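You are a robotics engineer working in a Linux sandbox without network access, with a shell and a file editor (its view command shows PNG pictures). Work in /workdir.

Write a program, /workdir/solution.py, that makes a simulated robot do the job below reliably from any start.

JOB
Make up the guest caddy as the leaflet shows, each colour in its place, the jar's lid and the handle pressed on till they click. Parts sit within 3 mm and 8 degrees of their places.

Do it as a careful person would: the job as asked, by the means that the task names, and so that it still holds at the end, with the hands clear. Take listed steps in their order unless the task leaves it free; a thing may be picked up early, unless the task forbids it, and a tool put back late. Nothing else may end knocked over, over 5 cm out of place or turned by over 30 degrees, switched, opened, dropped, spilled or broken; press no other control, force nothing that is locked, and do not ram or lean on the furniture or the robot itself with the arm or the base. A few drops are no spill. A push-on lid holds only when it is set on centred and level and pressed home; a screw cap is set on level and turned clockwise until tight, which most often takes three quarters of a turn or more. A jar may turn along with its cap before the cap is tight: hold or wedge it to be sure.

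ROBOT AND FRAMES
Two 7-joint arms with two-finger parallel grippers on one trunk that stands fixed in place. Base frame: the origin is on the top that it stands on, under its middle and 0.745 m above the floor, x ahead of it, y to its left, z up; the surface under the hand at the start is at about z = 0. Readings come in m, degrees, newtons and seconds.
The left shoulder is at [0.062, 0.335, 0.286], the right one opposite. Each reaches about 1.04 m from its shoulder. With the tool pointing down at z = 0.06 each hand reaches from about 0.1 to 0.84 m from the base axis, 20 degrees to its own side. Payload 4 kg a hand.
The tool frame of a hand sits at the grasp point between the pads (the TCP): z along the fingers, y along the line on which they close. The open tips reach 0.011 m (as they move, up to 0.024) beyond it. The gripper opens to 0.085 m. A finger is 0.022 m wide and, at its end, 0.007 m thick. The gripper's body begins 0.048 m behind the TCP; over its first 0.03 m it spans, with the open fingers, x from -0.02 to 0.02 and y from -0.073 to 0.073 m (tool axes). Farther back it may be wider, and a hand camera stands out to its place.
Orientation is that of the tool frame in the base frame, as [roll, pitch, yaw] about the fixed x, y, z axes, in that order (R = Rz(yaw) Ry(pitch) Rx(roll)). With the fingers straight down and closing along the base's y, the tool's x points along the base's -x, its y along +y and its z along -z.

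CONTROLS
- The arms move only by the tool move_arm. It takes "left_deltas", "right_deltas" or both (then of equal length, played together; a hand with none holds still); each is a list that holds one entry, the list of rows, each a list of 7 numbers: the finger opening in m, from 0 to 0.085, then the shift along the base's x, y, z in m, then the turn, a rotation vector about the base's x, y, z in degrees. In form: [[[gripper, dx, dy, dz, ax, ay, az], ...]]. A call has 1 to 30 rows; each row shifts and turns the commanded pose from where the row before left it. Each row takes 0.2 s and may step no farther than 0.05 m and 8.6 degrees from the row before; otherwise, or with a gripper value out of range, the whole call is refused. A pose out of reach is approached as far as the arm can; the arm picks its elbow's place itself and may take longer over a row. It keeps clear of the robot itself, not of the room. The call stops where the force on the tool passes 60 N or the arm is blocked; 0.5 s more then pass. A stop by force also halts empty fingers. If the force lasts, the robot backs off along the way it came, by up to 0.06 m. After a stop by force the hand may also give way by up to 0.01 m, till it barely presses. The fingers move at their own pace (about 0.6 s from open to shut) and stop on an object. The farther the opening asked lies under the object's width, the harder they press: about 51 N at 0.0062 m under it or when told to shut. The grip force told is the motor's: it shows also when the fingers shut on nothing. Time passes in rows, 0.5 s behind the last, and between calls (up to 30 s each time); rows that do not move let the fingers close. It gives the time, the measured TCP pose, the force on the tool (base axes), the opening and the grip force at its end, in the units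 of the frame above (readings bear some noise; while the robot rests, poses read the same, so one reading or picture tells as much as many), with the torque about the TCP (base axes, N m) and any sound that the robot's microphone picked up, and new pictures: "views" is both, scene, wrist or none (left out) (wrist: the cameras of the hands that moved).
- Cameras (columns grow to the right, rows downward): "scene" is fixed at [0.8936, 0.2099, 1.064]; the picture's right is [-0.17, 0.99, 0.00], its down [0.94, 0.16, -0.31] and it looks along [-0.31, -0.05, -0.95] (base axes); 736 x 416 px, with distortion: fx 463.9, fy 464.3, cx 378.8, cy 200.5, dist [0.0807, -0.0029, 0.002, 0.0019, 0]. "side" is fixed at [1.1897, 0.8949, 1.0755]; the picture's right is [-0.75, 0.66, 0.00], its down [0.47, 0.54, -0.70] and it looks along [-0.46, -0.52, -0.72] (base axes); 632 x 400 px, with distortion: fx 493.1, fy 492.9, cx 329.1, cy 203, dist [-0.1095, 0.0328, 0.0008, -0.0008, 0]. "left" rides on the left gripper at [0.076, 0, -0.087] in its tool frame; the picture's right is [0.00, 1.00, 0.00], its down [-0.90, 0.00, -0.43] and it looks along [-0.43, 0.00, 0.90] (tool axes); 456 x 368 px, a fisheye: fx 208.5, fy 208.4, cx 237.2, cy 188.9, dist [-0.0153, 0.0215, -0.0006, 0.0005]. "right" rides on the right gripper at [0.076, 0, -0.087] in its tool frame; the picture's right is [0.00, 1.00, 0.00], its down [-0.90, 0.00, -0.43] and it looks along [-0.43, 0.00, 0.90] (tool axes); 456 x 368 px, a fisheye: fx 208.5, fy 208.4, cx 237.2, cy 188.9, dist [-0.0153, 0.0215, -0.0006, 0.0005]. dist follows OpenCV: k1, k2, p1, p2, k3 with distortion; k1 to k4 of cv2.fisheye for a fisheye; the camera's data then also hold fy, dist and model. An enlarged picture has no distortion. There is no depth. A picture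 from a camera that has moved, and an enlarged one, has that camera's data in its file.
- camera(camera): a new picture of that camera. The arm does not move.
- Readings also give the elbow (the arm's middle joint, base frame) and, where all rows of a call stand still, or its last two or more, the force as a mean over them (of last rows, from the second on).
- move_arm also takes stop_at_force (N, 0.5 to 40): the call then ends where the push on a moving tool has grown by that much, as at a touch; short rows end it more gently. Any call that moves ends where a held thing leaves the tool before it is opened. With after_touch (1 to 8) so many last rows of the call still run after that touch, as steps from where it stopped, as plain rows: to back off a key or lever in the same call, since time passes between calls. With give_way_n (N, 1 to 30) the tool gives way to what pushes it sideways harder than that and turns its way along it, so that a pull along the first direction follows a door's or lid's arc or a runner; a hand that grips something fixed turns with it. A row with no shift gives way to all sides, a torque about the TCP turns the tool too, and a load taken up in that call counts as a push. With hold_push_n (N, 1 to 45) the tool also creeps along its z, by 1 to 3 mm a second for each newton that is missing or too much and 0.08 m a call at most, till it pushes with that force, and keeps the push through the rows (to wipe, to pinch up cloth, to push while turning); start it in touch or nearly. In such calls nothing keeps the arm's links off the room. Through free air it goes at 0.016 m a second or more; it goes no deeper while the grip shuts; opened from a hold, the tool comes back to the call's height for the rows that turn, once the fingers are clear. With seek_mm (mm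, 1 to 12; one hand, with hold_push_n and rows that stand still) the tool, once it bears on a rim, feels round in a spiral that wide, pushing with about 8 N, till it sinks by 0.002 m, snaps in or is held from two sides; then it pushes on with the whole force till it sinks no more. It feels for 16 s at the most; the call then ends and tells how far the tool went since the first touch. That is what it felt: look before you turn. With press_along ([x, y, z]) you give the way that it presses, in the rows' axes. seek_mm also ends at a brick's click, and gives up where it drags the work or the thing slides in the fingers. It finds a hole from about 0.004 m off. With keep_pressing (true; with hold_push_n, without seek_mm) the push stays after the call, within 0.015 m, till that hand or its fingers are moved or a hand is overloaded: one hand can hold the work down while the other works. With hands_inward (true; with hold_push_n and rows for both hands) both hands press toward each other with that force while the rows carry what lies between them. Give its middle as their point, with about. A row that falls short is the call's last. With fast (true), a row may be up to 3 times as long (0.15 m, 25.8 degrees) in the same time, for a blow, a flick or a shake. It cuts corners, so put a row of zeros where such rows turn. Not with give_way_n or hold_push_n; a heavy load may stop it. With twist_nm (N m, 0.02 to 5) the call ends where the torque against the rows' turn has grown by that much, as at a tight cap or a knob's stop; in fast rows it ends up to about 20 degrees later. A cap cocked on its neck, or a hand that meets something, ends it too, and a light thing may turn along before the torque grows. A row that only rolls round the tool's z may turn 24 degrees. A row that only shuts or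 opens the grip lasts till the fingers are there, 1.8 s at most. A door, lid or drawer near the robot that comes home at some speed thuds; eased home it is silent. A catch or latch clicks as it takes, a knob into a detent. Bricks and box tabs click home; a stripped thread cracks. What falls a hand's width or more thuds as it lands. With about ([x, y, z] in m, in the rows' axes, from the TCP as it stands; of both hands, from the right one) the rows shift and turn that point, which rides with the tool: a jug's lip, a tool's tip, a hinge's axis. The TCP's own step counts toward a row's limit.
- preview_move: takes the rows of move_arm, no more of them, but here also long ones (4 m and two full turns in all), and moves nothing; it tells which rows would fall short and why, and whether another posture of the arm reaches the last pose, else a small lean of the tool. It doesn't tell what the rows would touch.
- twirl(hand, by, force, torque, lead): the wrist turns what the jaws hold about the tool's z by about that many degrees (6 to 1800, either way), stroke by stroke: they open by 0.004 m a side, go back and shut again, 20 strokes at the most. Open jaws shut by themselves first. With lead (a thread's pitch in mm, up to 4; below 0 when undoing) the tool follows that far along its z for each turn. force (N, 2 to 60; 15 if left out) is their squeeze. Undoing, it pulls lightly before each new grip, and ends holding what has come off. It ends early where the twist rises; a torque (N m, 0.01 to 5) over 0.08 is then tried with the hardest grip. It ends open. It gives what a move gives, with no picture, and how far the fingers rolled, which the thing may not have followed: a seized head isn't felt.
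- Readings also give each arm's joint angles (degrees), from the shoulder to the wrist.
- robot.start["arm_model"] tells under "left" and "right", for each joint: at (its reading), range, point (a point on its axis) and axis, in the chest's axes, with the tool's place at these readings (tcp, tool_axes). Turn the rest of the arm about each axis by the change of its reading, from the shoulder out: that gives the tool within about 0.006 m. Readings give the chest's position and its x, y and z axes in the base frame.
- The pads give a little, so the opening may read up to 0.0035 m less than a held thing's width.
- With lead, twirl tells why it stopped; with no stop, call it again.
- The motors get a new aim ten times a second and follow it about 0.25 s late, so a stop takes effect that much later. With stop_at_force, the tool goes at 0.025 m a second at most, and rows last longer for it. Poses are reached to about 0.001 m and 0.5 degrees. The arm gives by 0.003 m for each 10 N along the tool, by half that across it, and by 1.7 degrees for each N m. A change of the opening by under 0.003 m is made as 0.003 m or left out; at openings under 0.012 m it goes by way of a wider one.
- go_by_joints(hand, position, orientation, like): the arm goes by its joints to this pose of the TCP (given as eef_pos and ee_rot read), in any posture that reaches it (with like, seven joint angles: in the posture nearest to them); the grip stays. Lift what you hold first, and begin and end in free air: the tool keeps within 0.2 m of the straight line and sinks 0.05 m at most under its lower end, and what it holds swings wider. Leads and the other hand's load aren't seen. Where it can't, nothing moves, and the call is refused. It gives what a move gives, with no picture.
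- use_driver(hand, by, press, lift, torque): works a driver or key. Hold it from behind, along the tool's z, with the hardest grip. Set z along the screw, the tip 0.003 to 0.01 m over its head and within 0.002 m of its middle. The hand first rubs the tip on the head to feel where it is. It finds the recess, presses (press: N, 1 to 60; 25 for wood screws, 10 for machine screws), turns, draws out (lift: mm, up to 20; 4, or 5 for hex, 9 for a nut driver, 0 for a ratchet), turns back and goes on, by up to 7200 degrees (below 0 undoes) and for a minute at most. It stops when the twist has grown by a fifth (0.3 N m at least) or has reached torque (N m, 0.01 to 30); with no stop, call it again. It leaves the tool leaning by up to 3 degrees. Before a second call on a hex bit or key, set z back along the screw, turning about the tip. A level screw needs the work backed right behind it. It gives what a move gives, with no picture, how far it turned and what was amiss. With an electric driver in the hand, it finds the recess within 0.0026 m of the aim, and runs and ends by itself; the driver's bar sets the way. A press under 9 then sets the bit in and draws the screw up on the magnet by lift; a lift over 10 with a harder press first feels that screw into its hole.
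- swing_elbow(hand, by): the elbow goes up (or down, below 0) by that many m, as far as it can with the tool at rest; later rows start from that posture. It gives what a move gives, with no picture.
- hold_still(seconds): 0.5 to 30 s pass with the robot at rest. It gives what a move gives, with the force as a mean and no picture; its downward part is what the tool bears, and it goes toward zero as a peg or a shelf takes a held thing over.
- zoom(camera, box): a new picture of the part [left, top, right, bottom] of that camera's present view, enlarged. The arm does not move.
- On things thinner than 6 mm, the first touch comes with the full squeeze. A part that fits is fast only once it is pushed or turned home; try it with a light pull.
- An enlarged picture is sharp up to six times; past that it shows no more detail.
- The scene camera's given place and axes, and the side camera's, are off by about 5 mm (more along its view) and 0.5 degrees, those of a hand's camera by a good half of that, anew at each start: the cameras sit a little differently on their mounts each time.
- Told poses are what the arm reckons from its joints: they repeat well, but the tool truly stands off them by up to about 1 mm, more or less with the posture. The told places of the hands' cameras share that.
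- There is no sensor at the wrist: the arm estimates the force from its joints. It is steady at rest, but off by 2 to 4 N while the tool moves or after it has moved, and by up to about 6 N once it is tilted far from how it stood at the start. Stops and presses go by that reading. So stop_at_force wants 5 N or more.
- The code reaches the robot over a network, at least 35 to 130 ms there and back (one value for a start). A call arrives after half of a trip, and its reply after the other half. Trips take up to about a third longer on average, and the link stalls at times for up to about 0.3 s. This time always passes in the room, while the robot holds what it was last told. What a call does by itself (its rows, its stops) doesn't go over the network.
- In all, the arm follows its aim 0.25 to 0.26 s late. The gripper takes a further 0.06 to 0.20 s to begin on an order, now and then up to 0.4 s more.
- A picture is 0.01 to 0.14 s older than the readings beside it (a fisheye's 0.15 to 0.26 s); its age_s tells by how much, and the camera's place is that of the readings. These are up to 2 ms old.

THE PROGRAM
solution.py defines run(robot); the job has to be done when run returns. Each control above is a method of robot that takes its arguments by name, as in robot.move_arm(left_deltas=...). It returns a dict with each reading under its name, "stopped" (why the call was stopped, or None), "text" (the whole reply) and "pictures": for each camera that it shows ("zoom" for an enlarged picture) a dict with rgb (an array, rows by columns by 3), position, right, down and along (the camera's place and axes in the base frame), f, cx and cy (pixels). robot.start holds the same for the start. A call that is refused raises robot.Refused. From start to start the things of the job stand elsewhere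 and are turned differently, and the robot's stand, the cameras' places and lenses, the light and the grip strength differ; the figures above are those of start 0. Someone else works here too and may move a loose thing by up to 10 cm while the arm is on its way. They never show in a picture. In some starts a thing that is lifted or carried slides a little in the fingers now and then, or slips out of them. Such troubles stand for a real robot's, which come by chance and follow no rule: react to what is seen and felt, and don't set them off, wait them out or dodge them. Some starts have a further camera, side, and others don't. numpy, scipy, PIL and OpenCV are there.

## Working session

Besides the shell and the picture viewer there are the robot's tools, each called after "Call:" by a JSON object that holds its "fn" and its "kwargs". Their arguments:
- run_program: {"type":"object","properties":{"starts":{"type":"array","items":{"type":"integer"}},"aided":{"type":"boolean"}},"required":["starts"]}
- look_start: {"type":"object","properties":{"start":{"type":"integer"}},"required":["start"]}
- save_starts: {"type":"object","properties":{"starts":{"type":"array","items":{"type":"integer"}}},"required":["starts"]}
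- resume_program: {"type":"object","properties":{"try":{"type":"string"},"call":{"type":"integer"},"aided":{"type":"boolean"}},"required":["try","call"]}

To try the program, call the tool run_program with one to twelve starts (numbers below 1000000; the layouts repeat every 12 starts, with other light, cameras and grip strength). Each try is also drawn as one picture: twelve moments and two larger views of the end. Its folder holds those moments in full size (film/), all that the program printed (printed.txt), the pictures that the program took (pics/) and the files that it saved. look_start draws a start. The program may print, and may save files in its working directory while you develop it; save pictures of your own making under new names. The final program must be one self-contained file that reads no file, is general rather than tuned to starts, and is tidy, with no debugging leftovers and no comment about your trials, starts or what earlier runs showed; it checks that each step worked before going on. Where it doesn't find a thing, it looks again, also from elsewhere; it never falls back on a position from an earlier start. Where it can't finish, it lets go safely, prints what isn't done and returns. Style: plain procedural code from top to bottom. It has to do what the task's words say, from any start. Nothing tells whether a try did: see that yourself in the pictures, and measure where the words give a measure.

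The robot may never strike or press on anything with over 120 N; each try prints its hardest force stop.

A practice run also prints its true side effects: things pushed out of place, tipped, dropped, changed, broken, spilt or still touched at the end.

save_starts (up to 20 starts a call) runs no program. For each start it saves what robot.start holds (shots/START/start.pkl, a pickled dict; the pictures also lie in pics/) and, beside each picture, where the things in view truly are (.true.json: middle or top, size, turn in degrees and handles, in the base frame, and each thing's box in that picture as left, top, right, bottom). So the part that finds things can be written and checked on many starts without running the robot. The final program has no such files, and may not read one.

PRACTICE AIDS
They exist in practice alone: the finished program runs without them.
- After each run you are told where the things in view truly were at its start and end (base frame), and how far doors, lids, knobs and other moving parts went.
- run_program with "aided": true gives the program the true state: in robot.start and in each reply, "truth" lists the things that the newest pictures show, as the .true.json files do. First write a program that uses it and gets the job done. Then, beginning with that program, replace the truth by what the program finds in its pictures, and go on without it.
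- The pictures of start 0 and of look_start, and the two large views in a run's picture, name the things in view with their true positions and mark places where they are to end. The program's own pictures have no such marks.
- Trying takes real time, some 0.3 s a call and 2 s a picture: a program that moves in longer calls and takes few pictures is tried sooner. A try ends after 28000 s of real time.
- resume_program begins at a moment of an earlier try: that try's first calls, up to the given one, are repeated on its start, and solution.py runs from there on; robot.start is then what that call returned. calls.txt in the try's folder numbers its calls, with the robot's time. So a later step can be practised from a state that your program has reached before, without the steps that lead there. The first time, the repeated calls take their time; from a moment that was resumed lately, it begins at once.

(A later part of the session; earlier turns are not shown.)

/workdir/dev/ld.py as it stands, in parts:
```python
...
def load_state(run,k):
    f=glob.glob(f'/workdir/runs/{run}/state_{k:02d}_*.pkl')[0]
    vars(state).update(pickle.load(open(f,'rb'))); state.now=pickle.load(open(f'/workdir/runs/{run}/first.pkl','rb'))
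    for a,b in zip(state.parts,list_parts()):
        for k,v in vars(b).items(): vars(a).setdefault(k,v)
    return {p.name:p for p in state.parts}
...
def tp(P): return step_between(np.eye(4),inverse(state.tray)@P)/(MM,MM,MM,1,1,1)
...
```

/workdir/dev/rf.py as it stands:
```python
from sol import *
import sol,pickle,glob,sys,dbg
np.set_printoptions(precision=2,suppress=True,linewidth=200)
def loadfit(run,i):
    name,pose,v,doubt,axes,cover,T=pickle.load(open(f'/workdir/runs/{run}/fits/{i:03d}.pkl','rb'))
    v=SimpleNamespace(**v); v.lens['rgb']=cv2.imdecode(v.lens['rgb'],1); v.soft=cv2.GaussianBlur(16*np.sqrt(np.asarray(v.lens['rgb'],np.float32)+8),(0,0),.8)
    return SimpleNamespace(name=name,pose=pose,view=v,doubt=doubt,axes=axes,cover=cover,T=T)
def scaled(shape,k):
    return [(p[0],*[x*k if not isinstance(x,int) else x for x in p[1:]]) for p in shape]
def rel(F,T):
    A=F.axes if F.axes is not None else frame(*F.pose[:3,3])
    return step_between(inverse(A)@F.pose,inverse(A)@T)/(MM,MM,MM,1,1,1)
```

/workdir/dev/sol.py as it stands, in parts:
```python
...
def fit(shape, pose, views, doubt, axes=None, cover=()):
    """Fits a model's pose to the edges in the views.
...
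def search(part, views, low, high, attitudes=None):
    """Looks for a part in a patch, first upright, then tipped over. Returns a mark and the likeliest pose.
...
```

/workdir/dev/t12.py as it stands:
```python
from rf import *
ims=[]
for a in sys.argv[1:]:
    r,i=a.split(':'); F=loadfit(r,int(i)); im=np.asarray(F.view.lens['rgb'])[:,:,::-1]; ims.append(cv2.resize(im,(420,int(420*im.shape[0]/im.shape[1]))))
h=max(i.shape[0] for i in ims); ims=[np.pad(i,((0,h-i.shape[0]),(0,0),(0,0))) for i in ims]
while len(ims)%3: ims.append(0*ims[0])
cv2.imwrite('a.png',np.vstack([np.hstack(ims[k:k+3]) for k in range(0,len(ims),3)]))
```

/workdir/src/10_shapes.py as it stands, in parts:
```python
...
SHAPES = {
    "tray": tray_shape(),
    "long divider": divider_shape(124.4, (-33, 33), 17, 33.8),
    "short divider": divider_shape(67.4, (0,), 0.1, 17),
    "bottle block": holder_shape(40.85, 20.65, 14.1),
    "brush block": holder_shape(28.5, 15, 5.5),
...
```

View /workdir/dev/a.png

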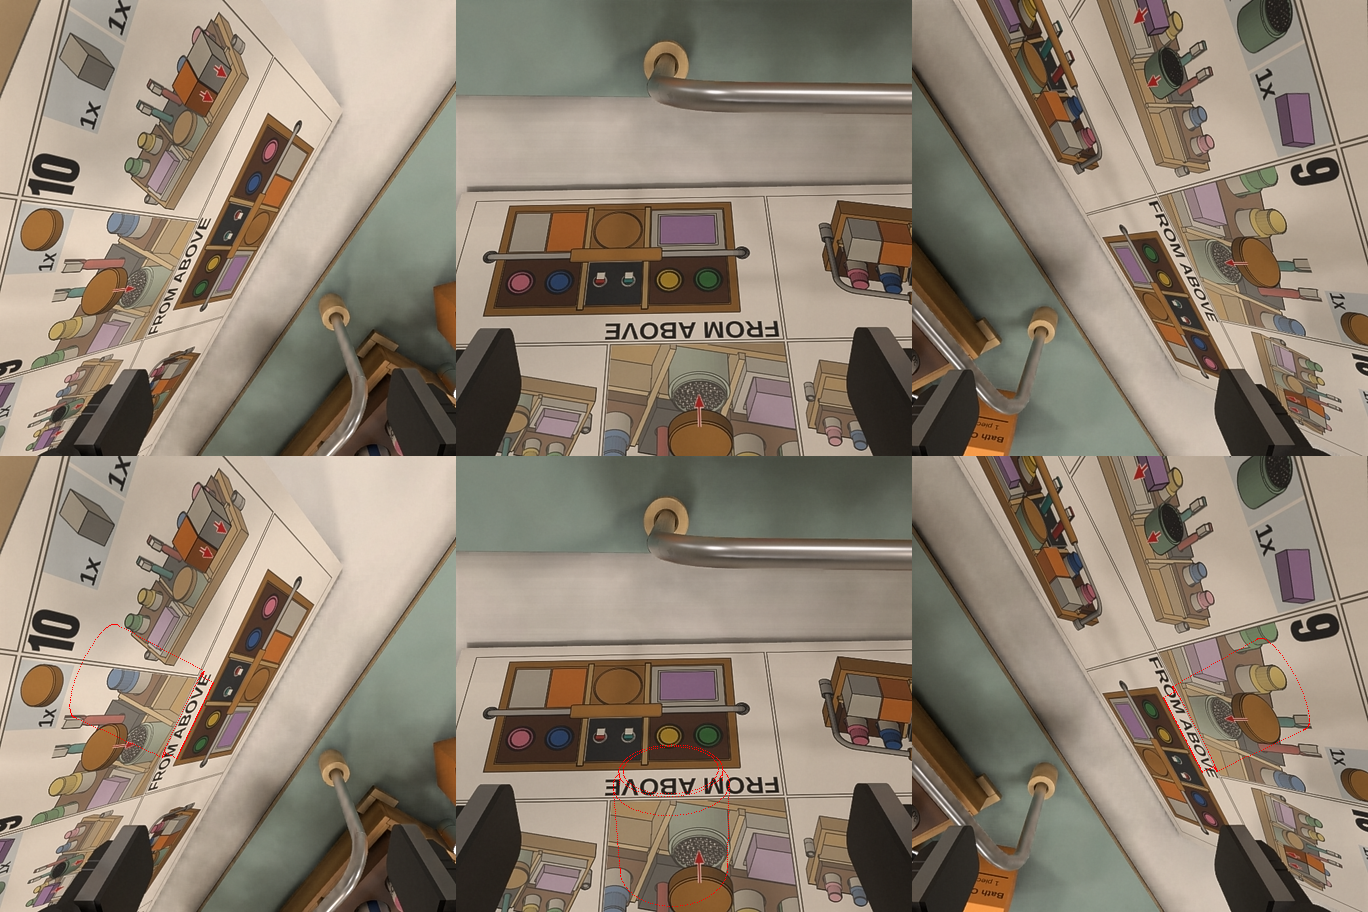

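```bash
cd /workdir && sed -n 568,622p runs/029_start1015/calls.txt | awk '{printf "%s:%s ",$1,$4}'; grep -E "^\[(5[6-9]|6[0-2])[0-9]\]" runs/029_start1015/log.txt | grep -v mould | cut -c1-140; ls runs/029_start1015/film; ls runs/029_start1015/pics | grep -E "^(57|58|59|60)" | grep png | tr '\n' ' '
```

```text
568:move_arm 569:move_arm 570:move_arm 571:move_arm 572:move_arm 573:move_arm 574:move_arm 575:move_arm 576:zoom 577:move_arm 578:move_arm 579:zoom 580:move_arm 581:move_arm 582:move_arm 583:zoom 584:move_arm 585:move_arm 586:move_arm 587:zoom 588:move_arm 589:move_arm 590:move_arm 591:zoom 592:zoom 593:zoom 594:zoom 595:zoom 596:zoom 597:zoom 598:zoom 599:move_arm 600:move_arm 601:move_arm 602:zoom 603:zoom 604:zoom 605:zoom 606:zoom 607:zoom 608:zoom 609:zoom 610:move_arm 611:move_arm 612:zoom 613:move_arm 614:move_arm 615:move_arm 616:zoom 617:move_arm 618:move_arm 619:move_arm 620:zoom 621:move_arm 622:move_arm [562]    fit 90 grip jar 0.94 [ 0.33 -0.45  0.03  0.23 -0.04  0.  ]
[568] grip 54.9 25.1
[572] DROP jar
[573] LOST jar [  4.96 136.67 121.58   0.12  -0.09   0.16]
[587] dump round 1 jar
[594]     search jar 0.1779 0.5083 [-196.31 -142.38  -12.1     0.27    0.16    0.  ]
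[595]     search jar 0.653 0.5259 [ 100.23 -276.05   16.46   73.88   62.28   61.91]
[596]     search jar 0.5925 0.4407 [98.24 54.66 16.15 66.49 72.87 73.3 ]
[597]     search jar 0.589 0.5824 [-236.71  129.16   16.63   69.36   69.99   69.47]
[598]     search jar 0.5857 0.5146 [-300.49  -30.64   15.89   67.53   72.04   71.98]
[603]     search jar 0.2016 0.2718 [-354.98   -6.32   -9.96    0.79   -0.01    0.  ]
[604]     search jar 0.1935 0.3038 [-172.68   20.92  -11.73   -0.07    0.64    0.  ]
[605]     search jar 0.1786 0.3024 [-311.29  145.95  -11.69   -0.32   -0.5    -0.  ]
[606]     search jar 0.994 0.7275 [-248.26  131.91   16.76   69.17   71.05   70.  ]
[607]     search jar 0.903 0.6429 [-247.87  181.93   16.69   69.03   71.02   70.13]
[608]     search jar 0.8661 0.7222 [-248.89  152.91   16.77   69.18   71.02   69.98]
[609]     search jar 0.8025 0.6296 [-248.24  193.03   16.7    68.98   71.08   70.2 ]
[620] dump round 2 jar
[620] find_again jar 0.6475 [-288.02  132.93   64.27  -39.2    85.62  -35.67]
[620] FAILED jar there is no way to take the jar
[620] STEP soap t 970.9 real 1303
[620] plan soap rest right 0.04 0.053 14.4741
00_0s.png
01_46s.png
02_95s.png
03_154s.png
04_247s.png
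05_380s.png
06_588s.png
07_728s.png
08_901s.png
09_1112s.png
10_1377s.png
11_1616s.png
575_zoom.png 579_zoom.png 580_zoom.png 581_zoom.png 582_left.png 583_zoom.png 596_zoom.png 597_zoom.png 598_zoom.png 609_zoom.png 
```

View /workdir/runs/029_start1015/film.png

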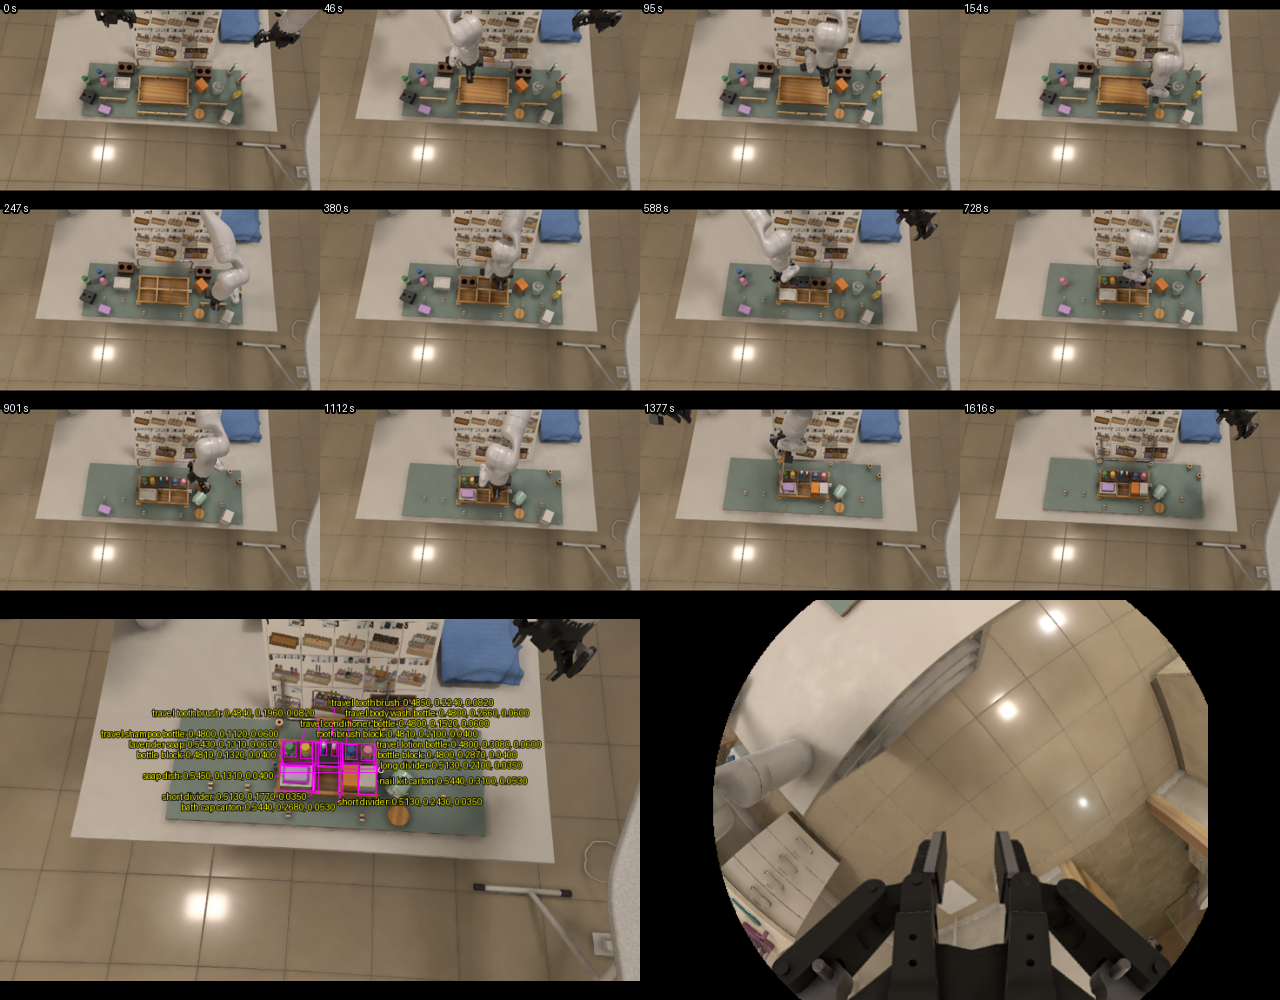

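```bash
cd /workdir && X='\] (mould|press|dump) |look_round' python3 dev/st.py 029_start1015 "handle" | cut -c1-170; grep -E "measure_hosts tray" runs/029_start1015/log.txt | tail -5 | cut -c1-120
```

```text
== 029_start1015
 * handle
    [767] plan handle place left 0.018 0.031 12.4714 
    [774] search jar 0.1 0.4 [-183.8 196.5 -11.8 0.0 0.0 0. ] 
    [775] search jar 0.1 0.3 [-186.5 218.4 -11.2 0.2 -0.1 -0. ] 
    [776] search jar 0.1 0.5 [-183.7 125.7 -11.6 -0.3 -0.1 -0. ] 
    [777] search jar 0.2 0.3 [-255.0 22.1 -9.4 0.3 -0.7 -0. ] 
    [778] search jar 0.1 0.3 [-159.1 128.5 -12.0 0.1 -0.2 -0. ] 
    [779] search jar 0.1 0.3 [-383.2 149.8 -11.8 0.7 -0.4 -0. ] 
    [780] search jar 0.1 0.2 [-371.1 140.0 -11.3 -0.2 0.3 0. ] 
    [780] doubted jar 0.4 [104.2 -7.4 -75.8 39.1 -85.5 36.0] 
    [781] fit 114 grip handle 0.89 [-0.34 0.12 -0.48 0.11 0.18 -0.07] 
    [781] fit 115 grip handle 0.89 [0.16 0.04 0. 0. 0. -0.02] 
    [786] grip 17.7 30.8 
    [789] DROP handle 
    [789] LOST handle [-123.2 -0.0 40.2 0.4 0.1 179.8] 
    [793] find_again handle 0.8 [-122.5 -0.1 0.6 4.0 -0.1 -179.9 ] 
    [793] plan handle place left 0.018 0.031 12.4556 
    [800] fit 118 grip handle 0.9 [0.2 -0.24 -0.43 0.11 0.02 -0.08] 
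    [808] grip 17.7 31.0 
    [812] fit 119 measure_in_hand handle 0.62 [0.28 0.34 0.31 -13.14 -0.49 1.04] 
    [812] fit 120 measure_in_hand handle 0.63 [-0.5 0.58 6.25 -9.22 -2.39 0.49] 
    [813] fit 121 measure_in_hand handle 0.78 [-2.3 0.33 4.69 -0.54 -14.2 0.67] 
    [813] fit 122 measure_in_hand handle 0.73 [-2.55 0.23 -0.33 -0.47 -9.98 0.39] 
    [813] fit 123 measure_in_hand handle 0.65 [-2.49 0.44 7.44 -0.5 -24.54 0.87] 
    [813] fit 124 measure_in_hand handle 0.89 [-0.47 0.25 -0.34 -0.27 -1.67 0.22] 
    [813] fit 125 measure_in_hand handle 0.67 [-0.29 0.59 -9.83 0.58 -8.81 0.82] 
    [813] fit 126 measure_in_hand handle 0.68 [0.79 0.01 0.58 -0.13 1.97 0.08] 
    [813] fit 127 measure_in_hand handle 0.7 [0.14 -0.31 -0.04 -0.35 1.93 -0.13] 
    [813] fit 128 measure_in_hand handle 0.77 [0.14 -0.01 1.28 0.22 0.74 0. ] 
    [813] fit 129 measure_in_hand handle 0.7 [1.59 0.56 2.19 -0.75 8.23 0.57] 
    [818] fit 130 measure_in_hand handle 0.6 [-0.13 0.2 0.02 -6.25 -0.47 -0.01] 
    [818] fit 131 measure_in_hand handle 0.52 [-0.06 -0.21 -0.62 -3.65 -1.43 -0.03] 
    [819] fit 132 measure_in_hand handle 0.56 [-0.94 0.36 -1.67 -0.76 -7.57 0.21] 
    [819] fit 133 measure_in_hand handle 0.66 [0.04 0. -0.32 -0.06 -2.77 -0.05] 
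    [819] fit 134 measure_in_hand handle 0.55 [-1.19 0.37 -1.01 -0.39 -4.44 0.5 ] 
    [819] fit 135 measure_in_hand handle 0.86 [0.89 0.03 5.37 0.42 1.69 0.04] 
    [819] fit 136 measure_in_hand handle 0.57 [-2.05 0.1 0.18 -0.06 -5.22 0.46] 
    [819] fit 137 measure_in_hand handle 0.69 [1.95 0.23 10.79 0.4 -1.25 0.25] 
    [819] fit 138 measure_in_hand handle 0.55 [-0.54 0.02 2.51 0.02 -9.33 0.21] 
    [819] fit 139 measure_in_hand handle 0.0 [1.94 -0.5 10.62 -0.25 10.49 0.2 ] 
    [819] fit 140 measure_in_hand handle 0.54 [1.18 0.42 6.46 0.19 6.36 0.33] 
    [822] ! move_arm ['stopped in row 6 (left hand): touch'] 
    [826] fit 141 look_after handle 0.09 [-0.12 -0.08 0.03 0.11 -0.16 0.02] 
    [826] fit 142 look_after handle 0.08 [-0.01 -0.01 -0. 0. 0. -0.04] 
    [826] fit 143 look_after handle 0.04 [1.19 0.77 -0.66 -0.84 1.27 -0.25] 
    [826] fit 144 look_after handle 0.04 [0.19 0.12 0. -0. -0. 0.06] 
    [830] search handle 0.1 0.5 [-37.3 -171.3 0.2 -0.0 -0.0 90.0] 
    [831] search handle 0.5 0.5 [-204.1 -471.5 8.4 -37.9 84.0 37.8] 
    [843] find_again handle 0.8 [-38.2 -282.8 5.1 96.6 43.2 -100.5] 
    [843] plan handle offer right 0.008 0.021 9.6387 
    [853] search jar 0.1 0.5 [-183.5 127.0 -11.3 0.0 -0.1 -0. ] 
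    [854] search jar 0.1 0.3 [-186.4 218.1 -11.1 0.2 -0.0 -0. ] 
    [855] search jar 0.1 0.4 [-183.9 196.1 -11.7 -0.1 -0.0 -0. ] 
    [856] search jar 0.1 0.4 [-295. 194.5 -12.0 -0.0 0.0 0. ] 
    [856] doubted jar 0.4 [104.4 -6.0 -75.5 39.4 -85.6 35.7] 
    [857] search jar's lid 1.1 0.8 [79.9 187.7 -0.1 -0.1 -0.0 -0. ] 
    [857] doubted jar's lid 0.8 [-30.9 -0.1 -0.1 -0.0 0.0 0.0] 
    [858] fit 145 grip handle 0.91 [1.88 -2.57 -0.84 -0.17 -0.14 -0.23] 
    [858] plan handle offer right 0.008 0.021 9.6393 
    [865] search jar 0.1 0.4 [-186.5 217.7 -11.2 0.1 -0.1 -0. ] 
    [866] search jar 0.1 0.4 [-184.0 126.1 -11.2 -0.0 -0.1 -0. ] 
    [867] search jar 0.1 0.4 [-184.8 195.5 -11.3 0.1 -0.1 -0. ] 
    [868] search jar 0.1 0.3 [-295.0 194.8 -12.0 0.1 0.0 0. ] 
    [868] doubted jar 0.4 [103.9 -7.0 -75.4 39.3 -85.5 35.8] 
    [869] fit 146 grip handle 0.93 [0.28 0.11 -0.14 0.04 -0. -0.01] 
    [873] grip 8.1 42.6 
    [876] fit 147 measure_in_hand handle 0.88 [-0.29 0.44 0.34 -0.33 -0.09 0.01] 
    [882] fit 148 measure_in_hand handle 0.86 [0.48 -0.27 0.13 0.42 0.22 0.18] 
    [882] fit 149 measure_in_hand handle 0.89 [0.46 -0.26 0.32 0.02 0.52 0.19] 
    [882] plan over ('place', (11.895581544687612), array([0. , -0. , 0.13])) 
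    [886] fit 150 grip handle 0.95 [-1.13 1.04 -0.55 -0.17 0.23 0.48] 
    [892] grip 17.7 30.5 
    [902] fit 151 measure_in_hand handle 0.97 [0.21 0.4 0.13 0.28 0.03 0.03] 
    [903] fit 152 measure_hosts tray 0.27 [0.22 0.59 -0.02 0. -0. -0.02] 
    [909] put handle short -8.3 slide 0.0 off [-0.4 -0.2 -8.3 0.0 -0. 0.2] [-0.7, 0.4, 1.7] 
    [912] fit 153 measure_in_hand handle 0.95 [0.11 0.14 0.03 -0.14 -0. -0.03] 
    [913] fit 154 measure_hosts tray 0.27 [0.86 0.49 -0.05 0. -0. 0.02] 
    [919] put handle short -8.1 slide 0.0 off [-0.5 -0.5 -8.2 0.0 0.1 0.0] [-0.1, -0.3, 0.8] 
    [922] fit 155 measure_in_hand handle 0.96 [-0.1 -0. 0.04 -0.07 -0.04 -0.16] 
    [923] fit 156 measure_hosts tray 0.25 [0.51 0.57 -0.07 0. -0. 0.01] 
    [929] put handle short -7.9 slide 0.0 off [-0.0 0.5 -7.9 0. 0.0 0.0] [0.1, 0.0, 0.6] 
    [933] fit 157 measure_in_hand handle 0.88 [0.19 0.1 0.12 0.17 0.09 0.14] 
    [933] fit 158 measure_in_hand handle 0.86 [0.28 -0.06 -1.43 0.74 -0.96 0.22] 
    [939] ! move_arm ['stopped in row 19 (left hand): touch'] 
    [939] put handle short -0.9 slide 0.0 off [-0.1 -0.1 -0.9 0.1 -0.4 -0.1] [0.1, 0.5, 1.3] 
    [943] fit 159 look_after handle 0.86 [0.09 -0.06 -0.09 -0.01 0.17 0.02] 
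    [943] fit 160 look_after handle 0.83 [0.24 -0.03 0. 0. 0. -0.03] 
    [943] plan handle place left 0.018 0.031 12.4701 
    [950] fit 161 grip handle 0.87 [-0.55 0.27 -0.37 0.07 0.18 0.01] 
    [956] grip 17.7 30.2 
    [960] fit 162 measure_in_hand handle 0.94 [0.3 0.4 0.36 0.4 -0.09 0.04] 
    [961] fit 163 measure_hosts tray 0.28 [-0.49 0.39 0. 0. -0. -0.02] 
    [967] put handle short -7.3 slide 0.0 off [-0.8 -0.7 -7.3 -0.0 -0.1 -0.0] [0.3, -0.6, 1.6] 
    [970] fit 164 measure_in_hand handle 0.96 [0.02 0.2 0.21 -0.09 -0.01 -0.07] 
    [971] fit 165 measure_hosts tray 0.29 [0.8 0.37 -0.04 0. -0. 0.06] 
    [977] put handle short -7.3 slide 0.0 off [-0.0 0.2 -7.3 -0.0 -0.0 0.2] [0.2, 0.8, 0.8] 
    [980] fit 166 measure_in_hand handle 0.97 [0.23 -0.03 0.14 0.02 -0.06 -0.01] 
    [981] fit 167 measure_hosts tray 0.29 [1.09 0.3 -0.06 0. -0. 0.04] 
    [986] put handle short -7.6 slide 0.0 off [0.1 0.2 -7.6 0.1 0.0 -0.0] [0.0, -0.3, -0.2] 
    [990] fit 168 measure_in_hand handle 0.83 [-0.21 -0.11 -0.08 0.4 -0.18 0.06] 
    [990] fit 169 measure_in_hand handle 0.87 [-0.04 -0.23 -1.86 0.66 -0.93 0.12] 
    [996] ! move_arm ['stopped in row 20 (left hand): touch'] 
    [996] put handle short -0.3 slide 0.0 off [0.2 -0.5 -0.3 0.3 0.1 0.0] [0.2, 0.7, 1.2] 
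    [1000] fit 170 look_after handle 0.82 [-0.56 0.12 0.04 0.04 -0.21 0.06] 
    [1000] fit 171 look_after handle 0.88 [-0.23 0.07 -0. -0. -0. 0.04] 
    [1000] plan handle place left 0.018 0.031 12.4701 
    [1007] fit 172 grip handle 0.9 [-0.6 0.06 -0.4 0.02 0.13 0. ] 
    [1015] grip 17.7 30.9 
    [1016] ! move_arm ['stopped in row 6 (left hand): the held thing left the tool'] 
    [1016] LOST handle [-122.8 0.2 40.1 0.4 -0.4 0.0] 
    [1021] search handle 0.3 0.6 [-163.2 11.4 -11.1 -0.2 -0.0 2.5] 
    [1022] search handle 0.3 0.5 [-165. -28.0 -11.6 -0.1 0.1 172.6] 
    [1023] search handle 0.2 0.5 [-111.2 -42.4 0.5 -0.1 0.0 -0.4] 
    [1024] search handle 0.6 0.5 [-58.0 9.0 -2.1 -127.1 0.2 127.3] 
    [1025] search handle 0.4 0.4 [28.8 103.3 8.8 -127.1 0.3 127.0] 
    [1026] search handle 0.4 0.6 [-306.4 42.4 -3.0 -1.7 90. 1.7] 
    [1027] search handle 0.4 0.6 [-306.9 -22.4 -3.2 -0.3 90.0 0.4] 
    [1038] find_again handle 0.7 [-57.8 -1.7 18.6 1.1 -99.6 0.8] 
    [1038] FAILED handle there is no way to take the handle 
    [1040] END real 2122 
[913]    fit 154 measure_hosts tray 0.27 [ 0.86  0.49 -0.05  0.   -0.    0.02]
[923]    fit 156 measure_hosts tray 0.25 [ 0.51  0.57 -0.07  0.   -0.    0.01]
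[961]    fit 163 measure_hosts tray 0.28 [-0.49  0.39  0.    0.   -0.   -0.02]
[971]    fit 165 measure_hosts tray 0.29 [ 0.8   0.37 -0.04  0.   -0.    0.06]
[981]    fit 167 measure_hosts tray 0.29 [ 1.09  0.3  -0.06  0.   -0.    0.04]
```

```bash
cd /workdir/runs/029_start1015 && python3 - <<'E'
import cv2,numpy as np
ims=[cv2.resize(cv2.imread(f'fits/{i:03d}.jpg'),(500,500)) for i in (118,119,124,130,135,141)]
cv2.imwrite('/workdir/dev/a.png',np.vstack([np.hstack(ims[:3]),np.hstack(ims[3:])]))
E
```

```text
(no output)
```

View /workdir/dev/a.png

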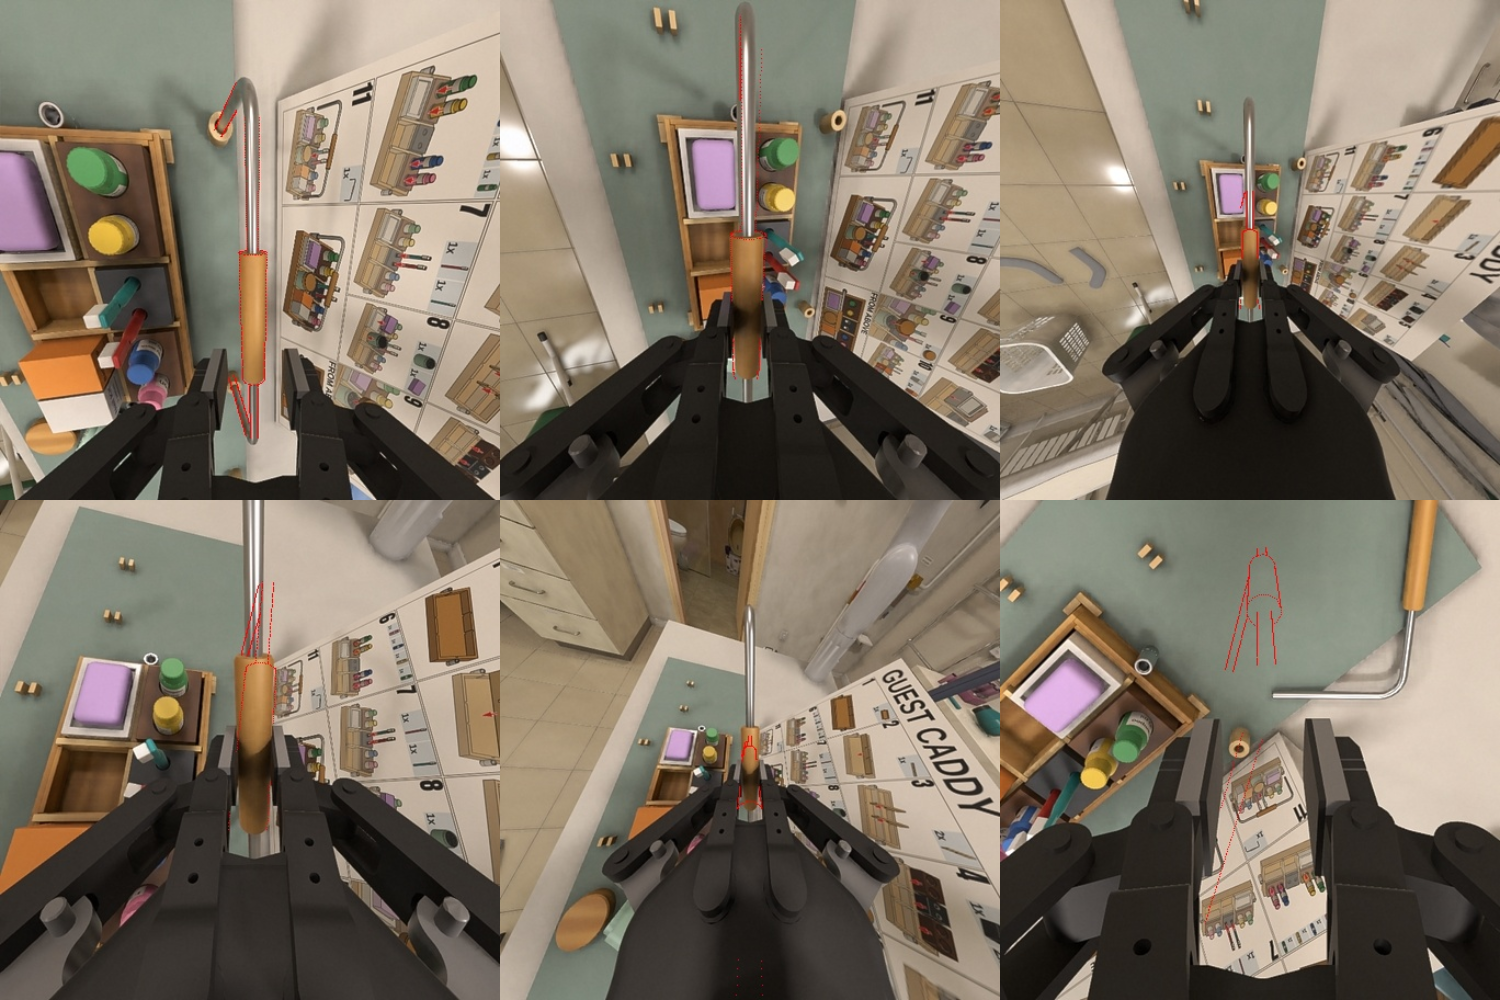

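```bash
cd /workdir && for d in runs/028* runs/029*; do echo -n "${d#runs/} "; grep -E "PLACE soap" $d/log.txt | sed -E 's/.*PLACE //; s/True//; s/ +/ /g' | tr '\n' ' '; echo; done; python3 dev/st.py 029_start1011 "^soap" | cut -c1-150;  python3 dev/st.py 029_start1012 "^soap$" | tail -12| cut -c1-150
```

```text
028_start29 soap dish [-0.19 -0.82 -0.11] in tray [ 33.95 -79.21 5.89] soap [-0.02 0.23 0.15] in tray [ 34.51 -79.6 43.43] 
028_start30 soap dish [ 0.16 0.4 -0.15] in tray [ 33.33 -78.11 5.85] soap [-0.5 0.04 0.9 ] in tray [ 33.34 -78.86 44.53] 
028_start31 
028_start32 soap dish [-0.12 0.02 -0.13] in tray [ 33.38 -78.48 5.87] soap [-1.42 -0.1 0.4 ] in tray [ 32.49 -79.09 44.24] 
028_start33 soap dish [0.31 0.17 0.03] in tray [ 33.81 -78.33 6.03] soap [-0.26 1.08 0.23] in tray [ 34.14 -78.32 43.64] 
028_start34 soap dish [-0.36 -0.37 -0.16] in tray [ 33.14 -78.87 5.84] soap [-1.04 0.34 0.9 ] in tray [ 32.98 -78.86 44.2 ] 
029_start1008 soap dish [ 0.59 -0.37 -0.18] in tray [ 34.09 -78.87 5.82] soap [-1.09 0.23 0.52] in tray [ 34.13 -78.68 44.2 ] 
029_start1009 soap dish [ 0.54 -0.08 -0.86] in tray [ 34.04 -78.58 5.14] soap [-2.53 0.17 0.8 ] in tray [ 32.27 -78.6 44.34] 
029_start1010 soap dish [ 0.1 -0.2 -0.36] in tray [ 33.71 -78.57 5.64] soap [0.02 1.22 0.72] in tray [ 33.6 -78.45 44.93] 
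029_start1011 soap dish [ 1.55 -0.51 0.16] in tray [ 35.05 -79.02 6.16] soap [-1.06 1.65 0.37] in tray [ 34.18 -77.91 43.65] 
029_start1012 soap dish [-0.11 -0.64 0.41] in tray [ 33.39 -79.14 6.41] soap [-0.16 0.37 0.14] in tray [ 34.42 -78.46 44.84] 
029_start1013 soap dish [ 0.73 -0.36 -0.29] in tray [ 34.27 -78.24 5.71] soap [-1.09 1.02 0.55] in tray [ 33.3 -78.25 43.88] 
029_start1014 
029_start1015 soap dish [ 0.31 -0.23 -0.49] in tray [ 33.81 -78.73 5.51] soap [-1.72 0.28 1. ] in tray [ 32.49 -79.07 44.82] 
029_start1016 soap dish [-0.42 0.17 0.06] in tray [ 33.08 -78.33 6.05] soap [-1.17 0.49 2.05] in tray [ 32.41 -77.95 45.63] 
029_start1017 
== 029_start1011
 * soap dish
    [442] plan soap dish place left 0.082 0.085 12.8098 
    [449] fit 52 grip dish 0.96 [0.28 0.83 -0.25 0.75 -0.21 0.37] 
    [458] fit 53 measure_in_hand dish 0.9 [-0.16 -0.5 0.52 0.29 1.52 0.13] 
    [459] fit 54 measure_hosts tray 0.89 [-0.29 -0.49 0.04 0.01 0. 0.07] 
    [465] put soap dish short 0.1 slide 13.5 off [0.8 -0.1 13.6 -0.1 0.0 0.1] [-1.2, 1.7, 0.4] 
    [469] fit 55 look_after dish 0.93 [0.77 -0.32 0.05 0.03 0.34 -0.12] 
    [469] PLACE soap dish True [1.5 -0.5 0.1] in tray [35.0 -79.0 6.1] 
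 * soap
    [769] plan soap rest right 0.04 0.053 14.4624 
    [779] fit 102 grip soap 1.0 [0.29 -0.81 1.14 0.01 0.06 0.3 ] 
    [790] fit 103 measure_in_hand soap 0.98 [-0.26 0.19 0.18 0.02 -0.18 -0.03] 
    [792] ! move_arm ['stopped in row 7 (right hand): touch'] 
    [792] put soap short 0.7 slide 0.0 off [-0.1 0.2 0.7 -0.1 -0.0 -0.3 ] [0.4, 0.6, 1.6] 
    [796] fit 104 look_after soap 1.0 [-0.16 -0.22 0.37 0.03 -0. -0.02] 
    [796] plan soap place left 0.062 0.075 14.1439 
    [806] fit 105 grip soap 1.0 [0.06 1.61 -0.53 0.08 0.05 -0.04] 
    [818] fit 106 measure_in_hand soap 0.91 [-0.67 -0.99 0.42 0.1 0.01 0.09] 
    [819] fit 107 measure_hosts tray 0.86 [-0.06 0.28 0.38 0.04 -0. -0.01] 
    [820] fit 108 measure_hosts dish 0.93 [0.19 -0.45 -0.59 -0. 0.01 -0.06] 
    [820] fit 109 measure_hosts dish 0.93 [1.72 -1.06 -0.7 -0. 0.02 0.02] 
    [822] put soap short -0.1 slide 4.7 off [0.2 0.0 4.6 0.1 -0.0 0.1] [-2.1, 1.5, 1.3] 
    [826] fit 110 look_after soap 0.92 [-0.55 0.79 0.51 -0.04 0.03 -0.08] 
    [826] PLACE soap True [-1.0 1.6 0.3] in tray [34.1 -77.9 43.6] 
    [883] ! move_arm ['stopped in row 7 (right hand): touch'] 
    [883] put soap short 0.9 slide 0.0 off [-0.1 0.4 0.9 0.2 -0.0 -0.0] [-1.0, -0.4, 0.1] 
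    [887] fit 124 look_after soap 0.88 [-0.29 -0.58 0.26 0.09 -0.01 0.08] 
    [887] plan soap place left 0.062 0.075 14.1436 
    [897] fit 125 grip soap 1.0 [1.49 0.95 0.08 -0.03 0.02 0.02] 
    [909] fit 126 measure_in_hand soap 0.88 [-0.37 -0.33 0.22 -0.17 0.25 0.16] 
    [910] fit 127 measure_hosts tray 0.92 [0.1 0.18 0.33 0.03 -0.01 -0.04] 
    [911] fit 128 measure_hosts dish 0.98 [0.45 -0.07 0.57 0.01 0. 0.11] 
    [911] fit 129 measure_hosts dish 1.0 [1.08 -0.33 0.69 0.01 0. 0.2 ] 
    [917] put soap short 0.5 slide 4.4 off [0.2 -0.1 4.9 0.1 0.0 -0.1] [-0.1, -2.5, 0.3] 
    [921] fit 130 look_after soap 0.9 [0.39 0.1 -0.37 0.02 -0.02 0.05] 
    [921] PLACE soap True [-0.1 0.3 0.1] in tray [34.4 -78.4 44.8] 
```

```bash
cd /workdir && for d in runs/029*; do echo -n "${d#runs/} "; grep -E "look_over soap" $d/log.txt | sed -E 's/ +/ /g' | tr '\n' ' '; echo; done; cd dev;  python3 t12.py 029_start1011:106 029_start1011:110 029_start1011:$(grep "look_over soap" ../runs/029_start1011/log.txt | head -1 | awk '{print $3}') 029_start1012:126 029_start1012:130 029_start1012:$(grep "look_over soap" ../runs/029_start1012/log.txt | head -1| awk '{print $3}')
```

```text
029_start1008 [1167] fit 160 look_over soap 0.92 [ 0.94 -0.6 -0.39 0.21 -0.37 0.59] 
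029_start1009 [1016] fit 158 look_over soap 0.9 [ 0.34 -0.04 0.82 0.16 -0.3 -0.42] 
029_start1010 [843] fit 122 look_over soap 0.86 [-0.6 -1.22 0.93 0.19 -0.44 -0.06] 
029_start1011 [1025] fit 135 look_over soap 0.85 [ 3.05 0.01 0.6 0.18 -0.43 0.46] 
029_start1012 [1041] fit 150 look_over soap 0.54 [-1.2 0.51 0.11 0.07 -0.05 -0.06] [1041] fit 151 look_over soap 0.95 [ 3.67 1.17 2.16 -2.54 -2.62 0.06] 
029_start1013 [742] fit 114 look_over soap 0.9 [ 2.03 0.03 0.92 0.1 -0.43 -0.33] 
029_start1014 
029_start1015 [765] fit 111 look_over soap 0.83 [ 0.54 -0.12 0.5 -0.01 -0.36 -0.36] 
029_start1016 [1229] fit 181 look_over soap 0.97 [ 0.31 0.19 0.67 0.07 -0.4 0.16] 
029_start1017 
```

View /workdir/dev/a.png

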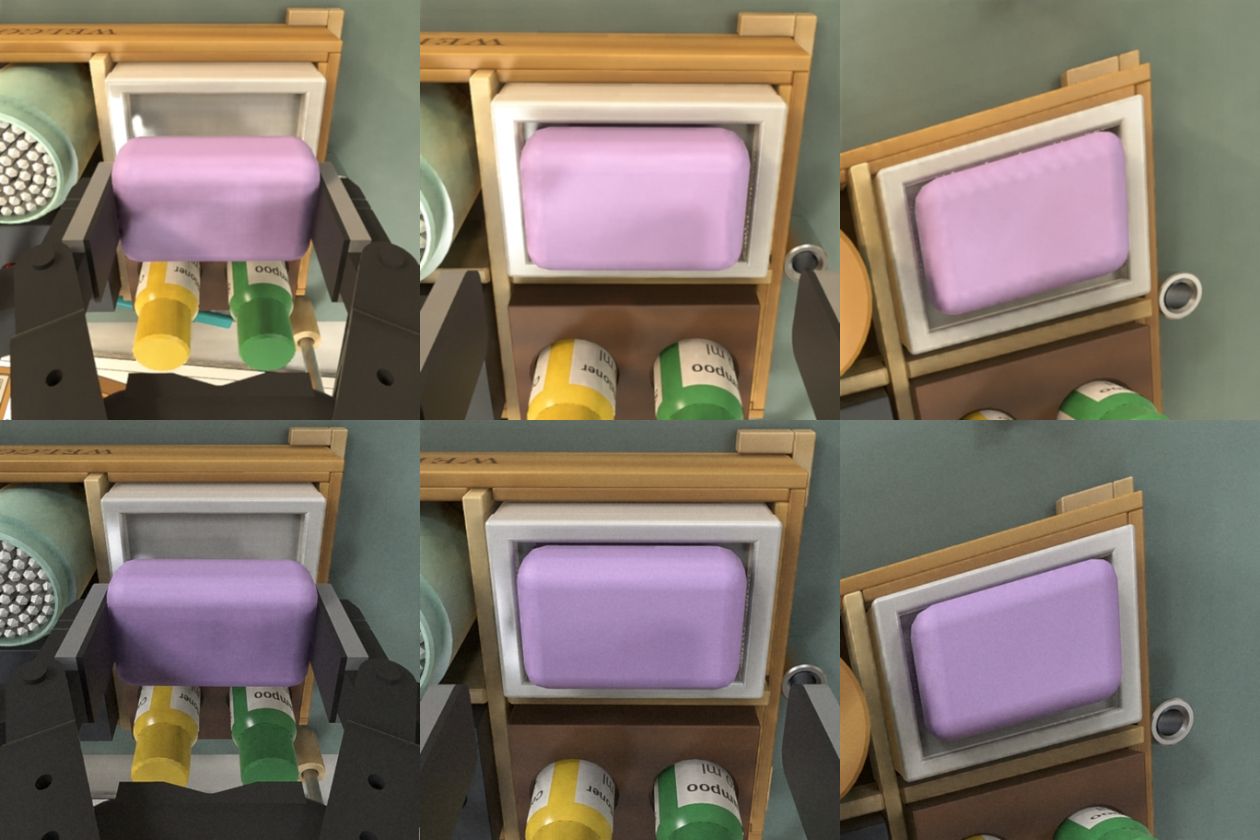

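```bash
cd /workdir/dev && cat > t16.py <<'E'
from ld import *
from rf import loadfit
import re
for run in sys.argv[1:]:
    try: P=load_state(run,16)
    except Exception: continue
    soap=P['soap']; dish=P['soap dish']
    if not soap.done: continue
    L=open(f'/workdir/runs/{run}/log.txt').read().split('PLACE soap True')[1].split('\n'); out=[]
    for l in L:
        if 'STEP' in l: out.append('|'+l.split('STEP ')[1].split(' t ')[0])
        if 'felt proud' in l: out.append('PRESS')
        m=re.search(r'fit (\d+) (measure_hosts tray|look_after lid|look_over soap|measure_hosts jar|look_after handle)',l)
        if m:
            F=loadfit(run,int(m[1]))
            a,s=fit(SHAPES['soap'],soap.pose,[F.view],(4,4,.3,.3,.3,4),cover=[c for c in F.cover if c[0] is not SHAPES['soap'] and len(c[0])!=15])
            cov=[(SHAPES['soap'],a)]+[c for c in F.cover if len(c[0]) not in (15,9)]
            d,s2=fit(SHAPES['dish'],dish.pose,[F.view],(3,3,.3,.3,.3,2),cover=cov)
            if s>.75: out.append('(%.1f,%.1f)'%tuple((tp(a)-(33.5,-78.5,0,0,0,0))[:2])+('d(%.1f,%.1f)'%tuple((tp(d)-(33.5,-78.5,0,0,0,0))[:2]) if s2>.75 else ''))
    print(run,'(%.1f,%.1f)'%tuple((tp(soap.pose)-(33.5,-78.5,0,0,0,0))[:2]),' '.join(out))
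E
python3 t16.py $(ls ../runs | grep -E "^02[5-9]")
```

```text
025_start15 (1.6,-0.5) |jar's lid |orange carton |white carton (2.2,-0.8)d(1.3,-0.1) |handle
025_start17 (4.0,-0.9) |jar's lid |orange carton |white carton (2.5,1.0)d(1.7,0.7) |handle
025_start19 (1.0,-0.7) |jar's lid |orange carton |white carton (2.2,-1.1)d(1.4,-0.8) |handle
025_start20 (1.1,0.5) |jar's lid |orange carton |white carton (1.8,0.0) |handle
026_start18 (1.0,1.4) |jar's lid |orange carton |white carton (0.8,-1.0)d(0.7,-0.4) |handle (1.0,1.5)d(1.1,1.3) (1.0,1.5)d(1.1,1.3)
026_start20 (0.5,-0.5) |jar's lid |orange carton |white carton (1.5,-0.1)d(0.8,0.3) |handle (0.3,0.0)d(-2.5,-0.0) (0.3,0.0)d(-2.5,-0.0) (0.2,-0.2)d(-2.8,-0.3)
026_start25 (1.7,-0.3) |jar's lid (-0.1,-1.1) |orange carton |white carton (1.9,0.1)d(0.8,-0.1) (1.9,0.1)d(0.8,-0.1) |handle (1.8,-0.3)d(0.5,-0.6) (1.8,-0.4)d(-0.0,-0.7)
026_start26 (-1.0,0.7) |jar's lid (-2.5,0.4) (-2.8,1.5) |orange carton |white carton (0.7,0.8)d(0.5,0.4) |handle (0.9,0.5)d(-0.2,0.4) (0.9,0.5)d(-0.2,0.4) (1.6,0.7)d(-0.4,-0.1) (1.6,0.7)d(-0.4,-0.1)
027_start27 (2.3,0.4) |jar's lid PRESS (-2.3,0.1) |orange carton |white carton (1.5,-0.4)d(1.7,-0.5) |handle (1.0,-0.9)d(1.2,-1.2) (1.0,-0.9)d(1.2,-1.2) PRESS (0.7,-0.8)d(-0.2,-1.1)
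027_start28 (0.4,1.4) |jar's lid PRESS (-2.5,1.2)d(1.5,1.2) |orange carton |white carton (4.0,1.5)d(1.0,1.0) |handle (1.6,1.4)d(0.2,1.0) PRESS (2.5,1.3)d(-0.0,0.7)
028_start29 (1.0,-1.1) |jar's lid PRESS (1.4,-1.6)d(-0.1,-0.5) |orange carton |white carton (0.7,-0.8)d(0.3,0.0) |handle (3.8,-1.0)d(1.4,-0.5) PRESS (2.4,-1.5)d(1.2,-1.1)
028_start30 (-0.2,-0.4) |jar's lid (-0.6,-1.3) PRESS (-0.2,-1.6) |orange carton |white carton |handle (2.4,-0.2)d(0.1,-0.4) PRESS (0.1,-1.3)d(-0.1,-0.7)
028_start32 (-1.0,-0.6) |jar's lid PRESS (-0.8,-2.1) |orange carton |white carton (0.5,-0.6)d(0.4,0.3) |handle (0.2,-0.7)d(0.4,-0.4) PRESS (-0.3,-0.6)d(0.6,-0.1) (-0.3,-0.6)d(0.6,-0.1)
028_start33 (0.6,0.2) |jar's lid (-3.1,-0.5) PRESS |orange carton |white carton (1.4,0.5)d(0.3,-0.8) (1.4,0.5)d(0.3,-0.8) |handle (1.2,-0.2)d(0.6,-1.2) PRESS (1.4,0.2)d(-1.0,-0.8) (1.4,0.2)d(-1.0,-0.8)
028_start34 (-0.5,-0.4) |jar's lid PRESS (-2.8,0.5) |orange carton |white carton (0.1,-0.5)d(0.5,-0.5) |handle (-0.0,-0.4)d(0.5,-0.6) PRESS (-0.3,-0.3)d(-0.3,-0.8)
029_start1008 (0.6,-0.6) |jar's lid (0.9,-1.5) PRESS (-2.4,-0.3) |orange carton |white carton (1.1,-0.8)d(1.5,-0.8) (1.5,-1.0)d(1.6,-0.4) |handle (1.1,-1.4)d(1.5,-1.0) (1.4,-1.3)d(1.7,-1.0) PRESS (1.1,-1.2)d(0.5,-1.0)
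029_start1009 (-1.0,-0.1) |jar's lid (-1.4,-0.7)d(1.1,0.0) PRESS (-2.1,-0.8) |orange carton (-1.3,-1.0)d(1.1,-0.3) |white carton (-0.9,0.6)d(1.5,-0.2) (-0.9,0.6)d(1.6,-0.3) (-0.6,-0.5)d(1.5,0.1) |handle (-0.2,-0.5)d(1.7,-0.1) (-0.4,-0.5)d(1.7,-0.2) PRESS (0.0,-0.3)d(1.9,-0.0)
029_start1010 (1.0,2.3) |jar's lid (-0.8,2.3)d(1.5,1.4) (-1.7,1.9)d(1.0,-0.3) PRESS (-1.4,1.3)d(1.3,-0.2) |orange carton (1.5,1.5)d(2.1,1.0) |white carton (0.8,0.7)d(1.5,0.6) (0.3,0.6)d(1.0,-0.0) |handle
029_start1011 (0.9,0.6) |jar's lid (2.3,-0.0) PRESS (-2.6,1.0) |orange carton (3.6,0.0)d(2.0,-0.8) |white carton (3.7,0.6)d(2.1,-0.3) (3.8,0.5) |handle (3.8,0.8)d(2.3,-0.3) (3.6,0.4)d(2.4,-0.6) PRESS (3.7,0.7)d(2.6,-0.4)
029_start1012 (1.0,0.4) |jar's lid (5.9,-0.6)d(2.6,0.3) PRESS (5.7,0.1)d(2.2,0.3) |orange carton (3.4,1.7)d(1.8,0.8) |white carton (3.6,0.4)d(1.9,0.0) (4.0,0.8)d(2.0,0.5) (4.0,0.8)d(2.0,0.5) |handle (3.5,0.4)d(1.5,-0.0) (3.6,0.5)d(2.0,0.0) PRESS (-1.0,0.5)d(0.1,0.1)
029_start1013 (-1.3,0.5) |jar's lid (-1.6,-2.0)d(0.9,0.2) (-1.5,4.0) PRESS (-1.7,3.9)d(1.3,0.2) |orange carton (0.3,0.4)d(1.2,0.8) |white carton (0.5,0.2)d(1.6,0.7) (0.7,-0.2)d(1.8,0.7) |handle (-1.2,0.3)d(-0.1,0.1) (-1.4,0.6)d(0.1,0.4) PRESS (0.2,-0.0)
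029_start1015 (-1.0,-0.6) |orange carton (-0.5,-1.6)d(1.1,-0.7) |white carton (-1.2,-0.4)d(1.0,-0.8) (-0.4,-0.9)d(1.2,-0.3) |handle (4.5,-0.0) (4.5,-0.0) (4.5,-0.0) (4.5,-0.0)
029_start1016 (-1.1,0.5) |orange carton (-1.2,-0.1)d(0.1,-0.1) |white carton (-1.1,-0.1)d(0.2,0.1) (-0.9,0.6) |handle (-2.2,0.4)d(-1.2,0.4) (-1.7,0.6)d(-0.9,0.5) PRESS (-2.1,0.5)d(-1.6,0.4)
```

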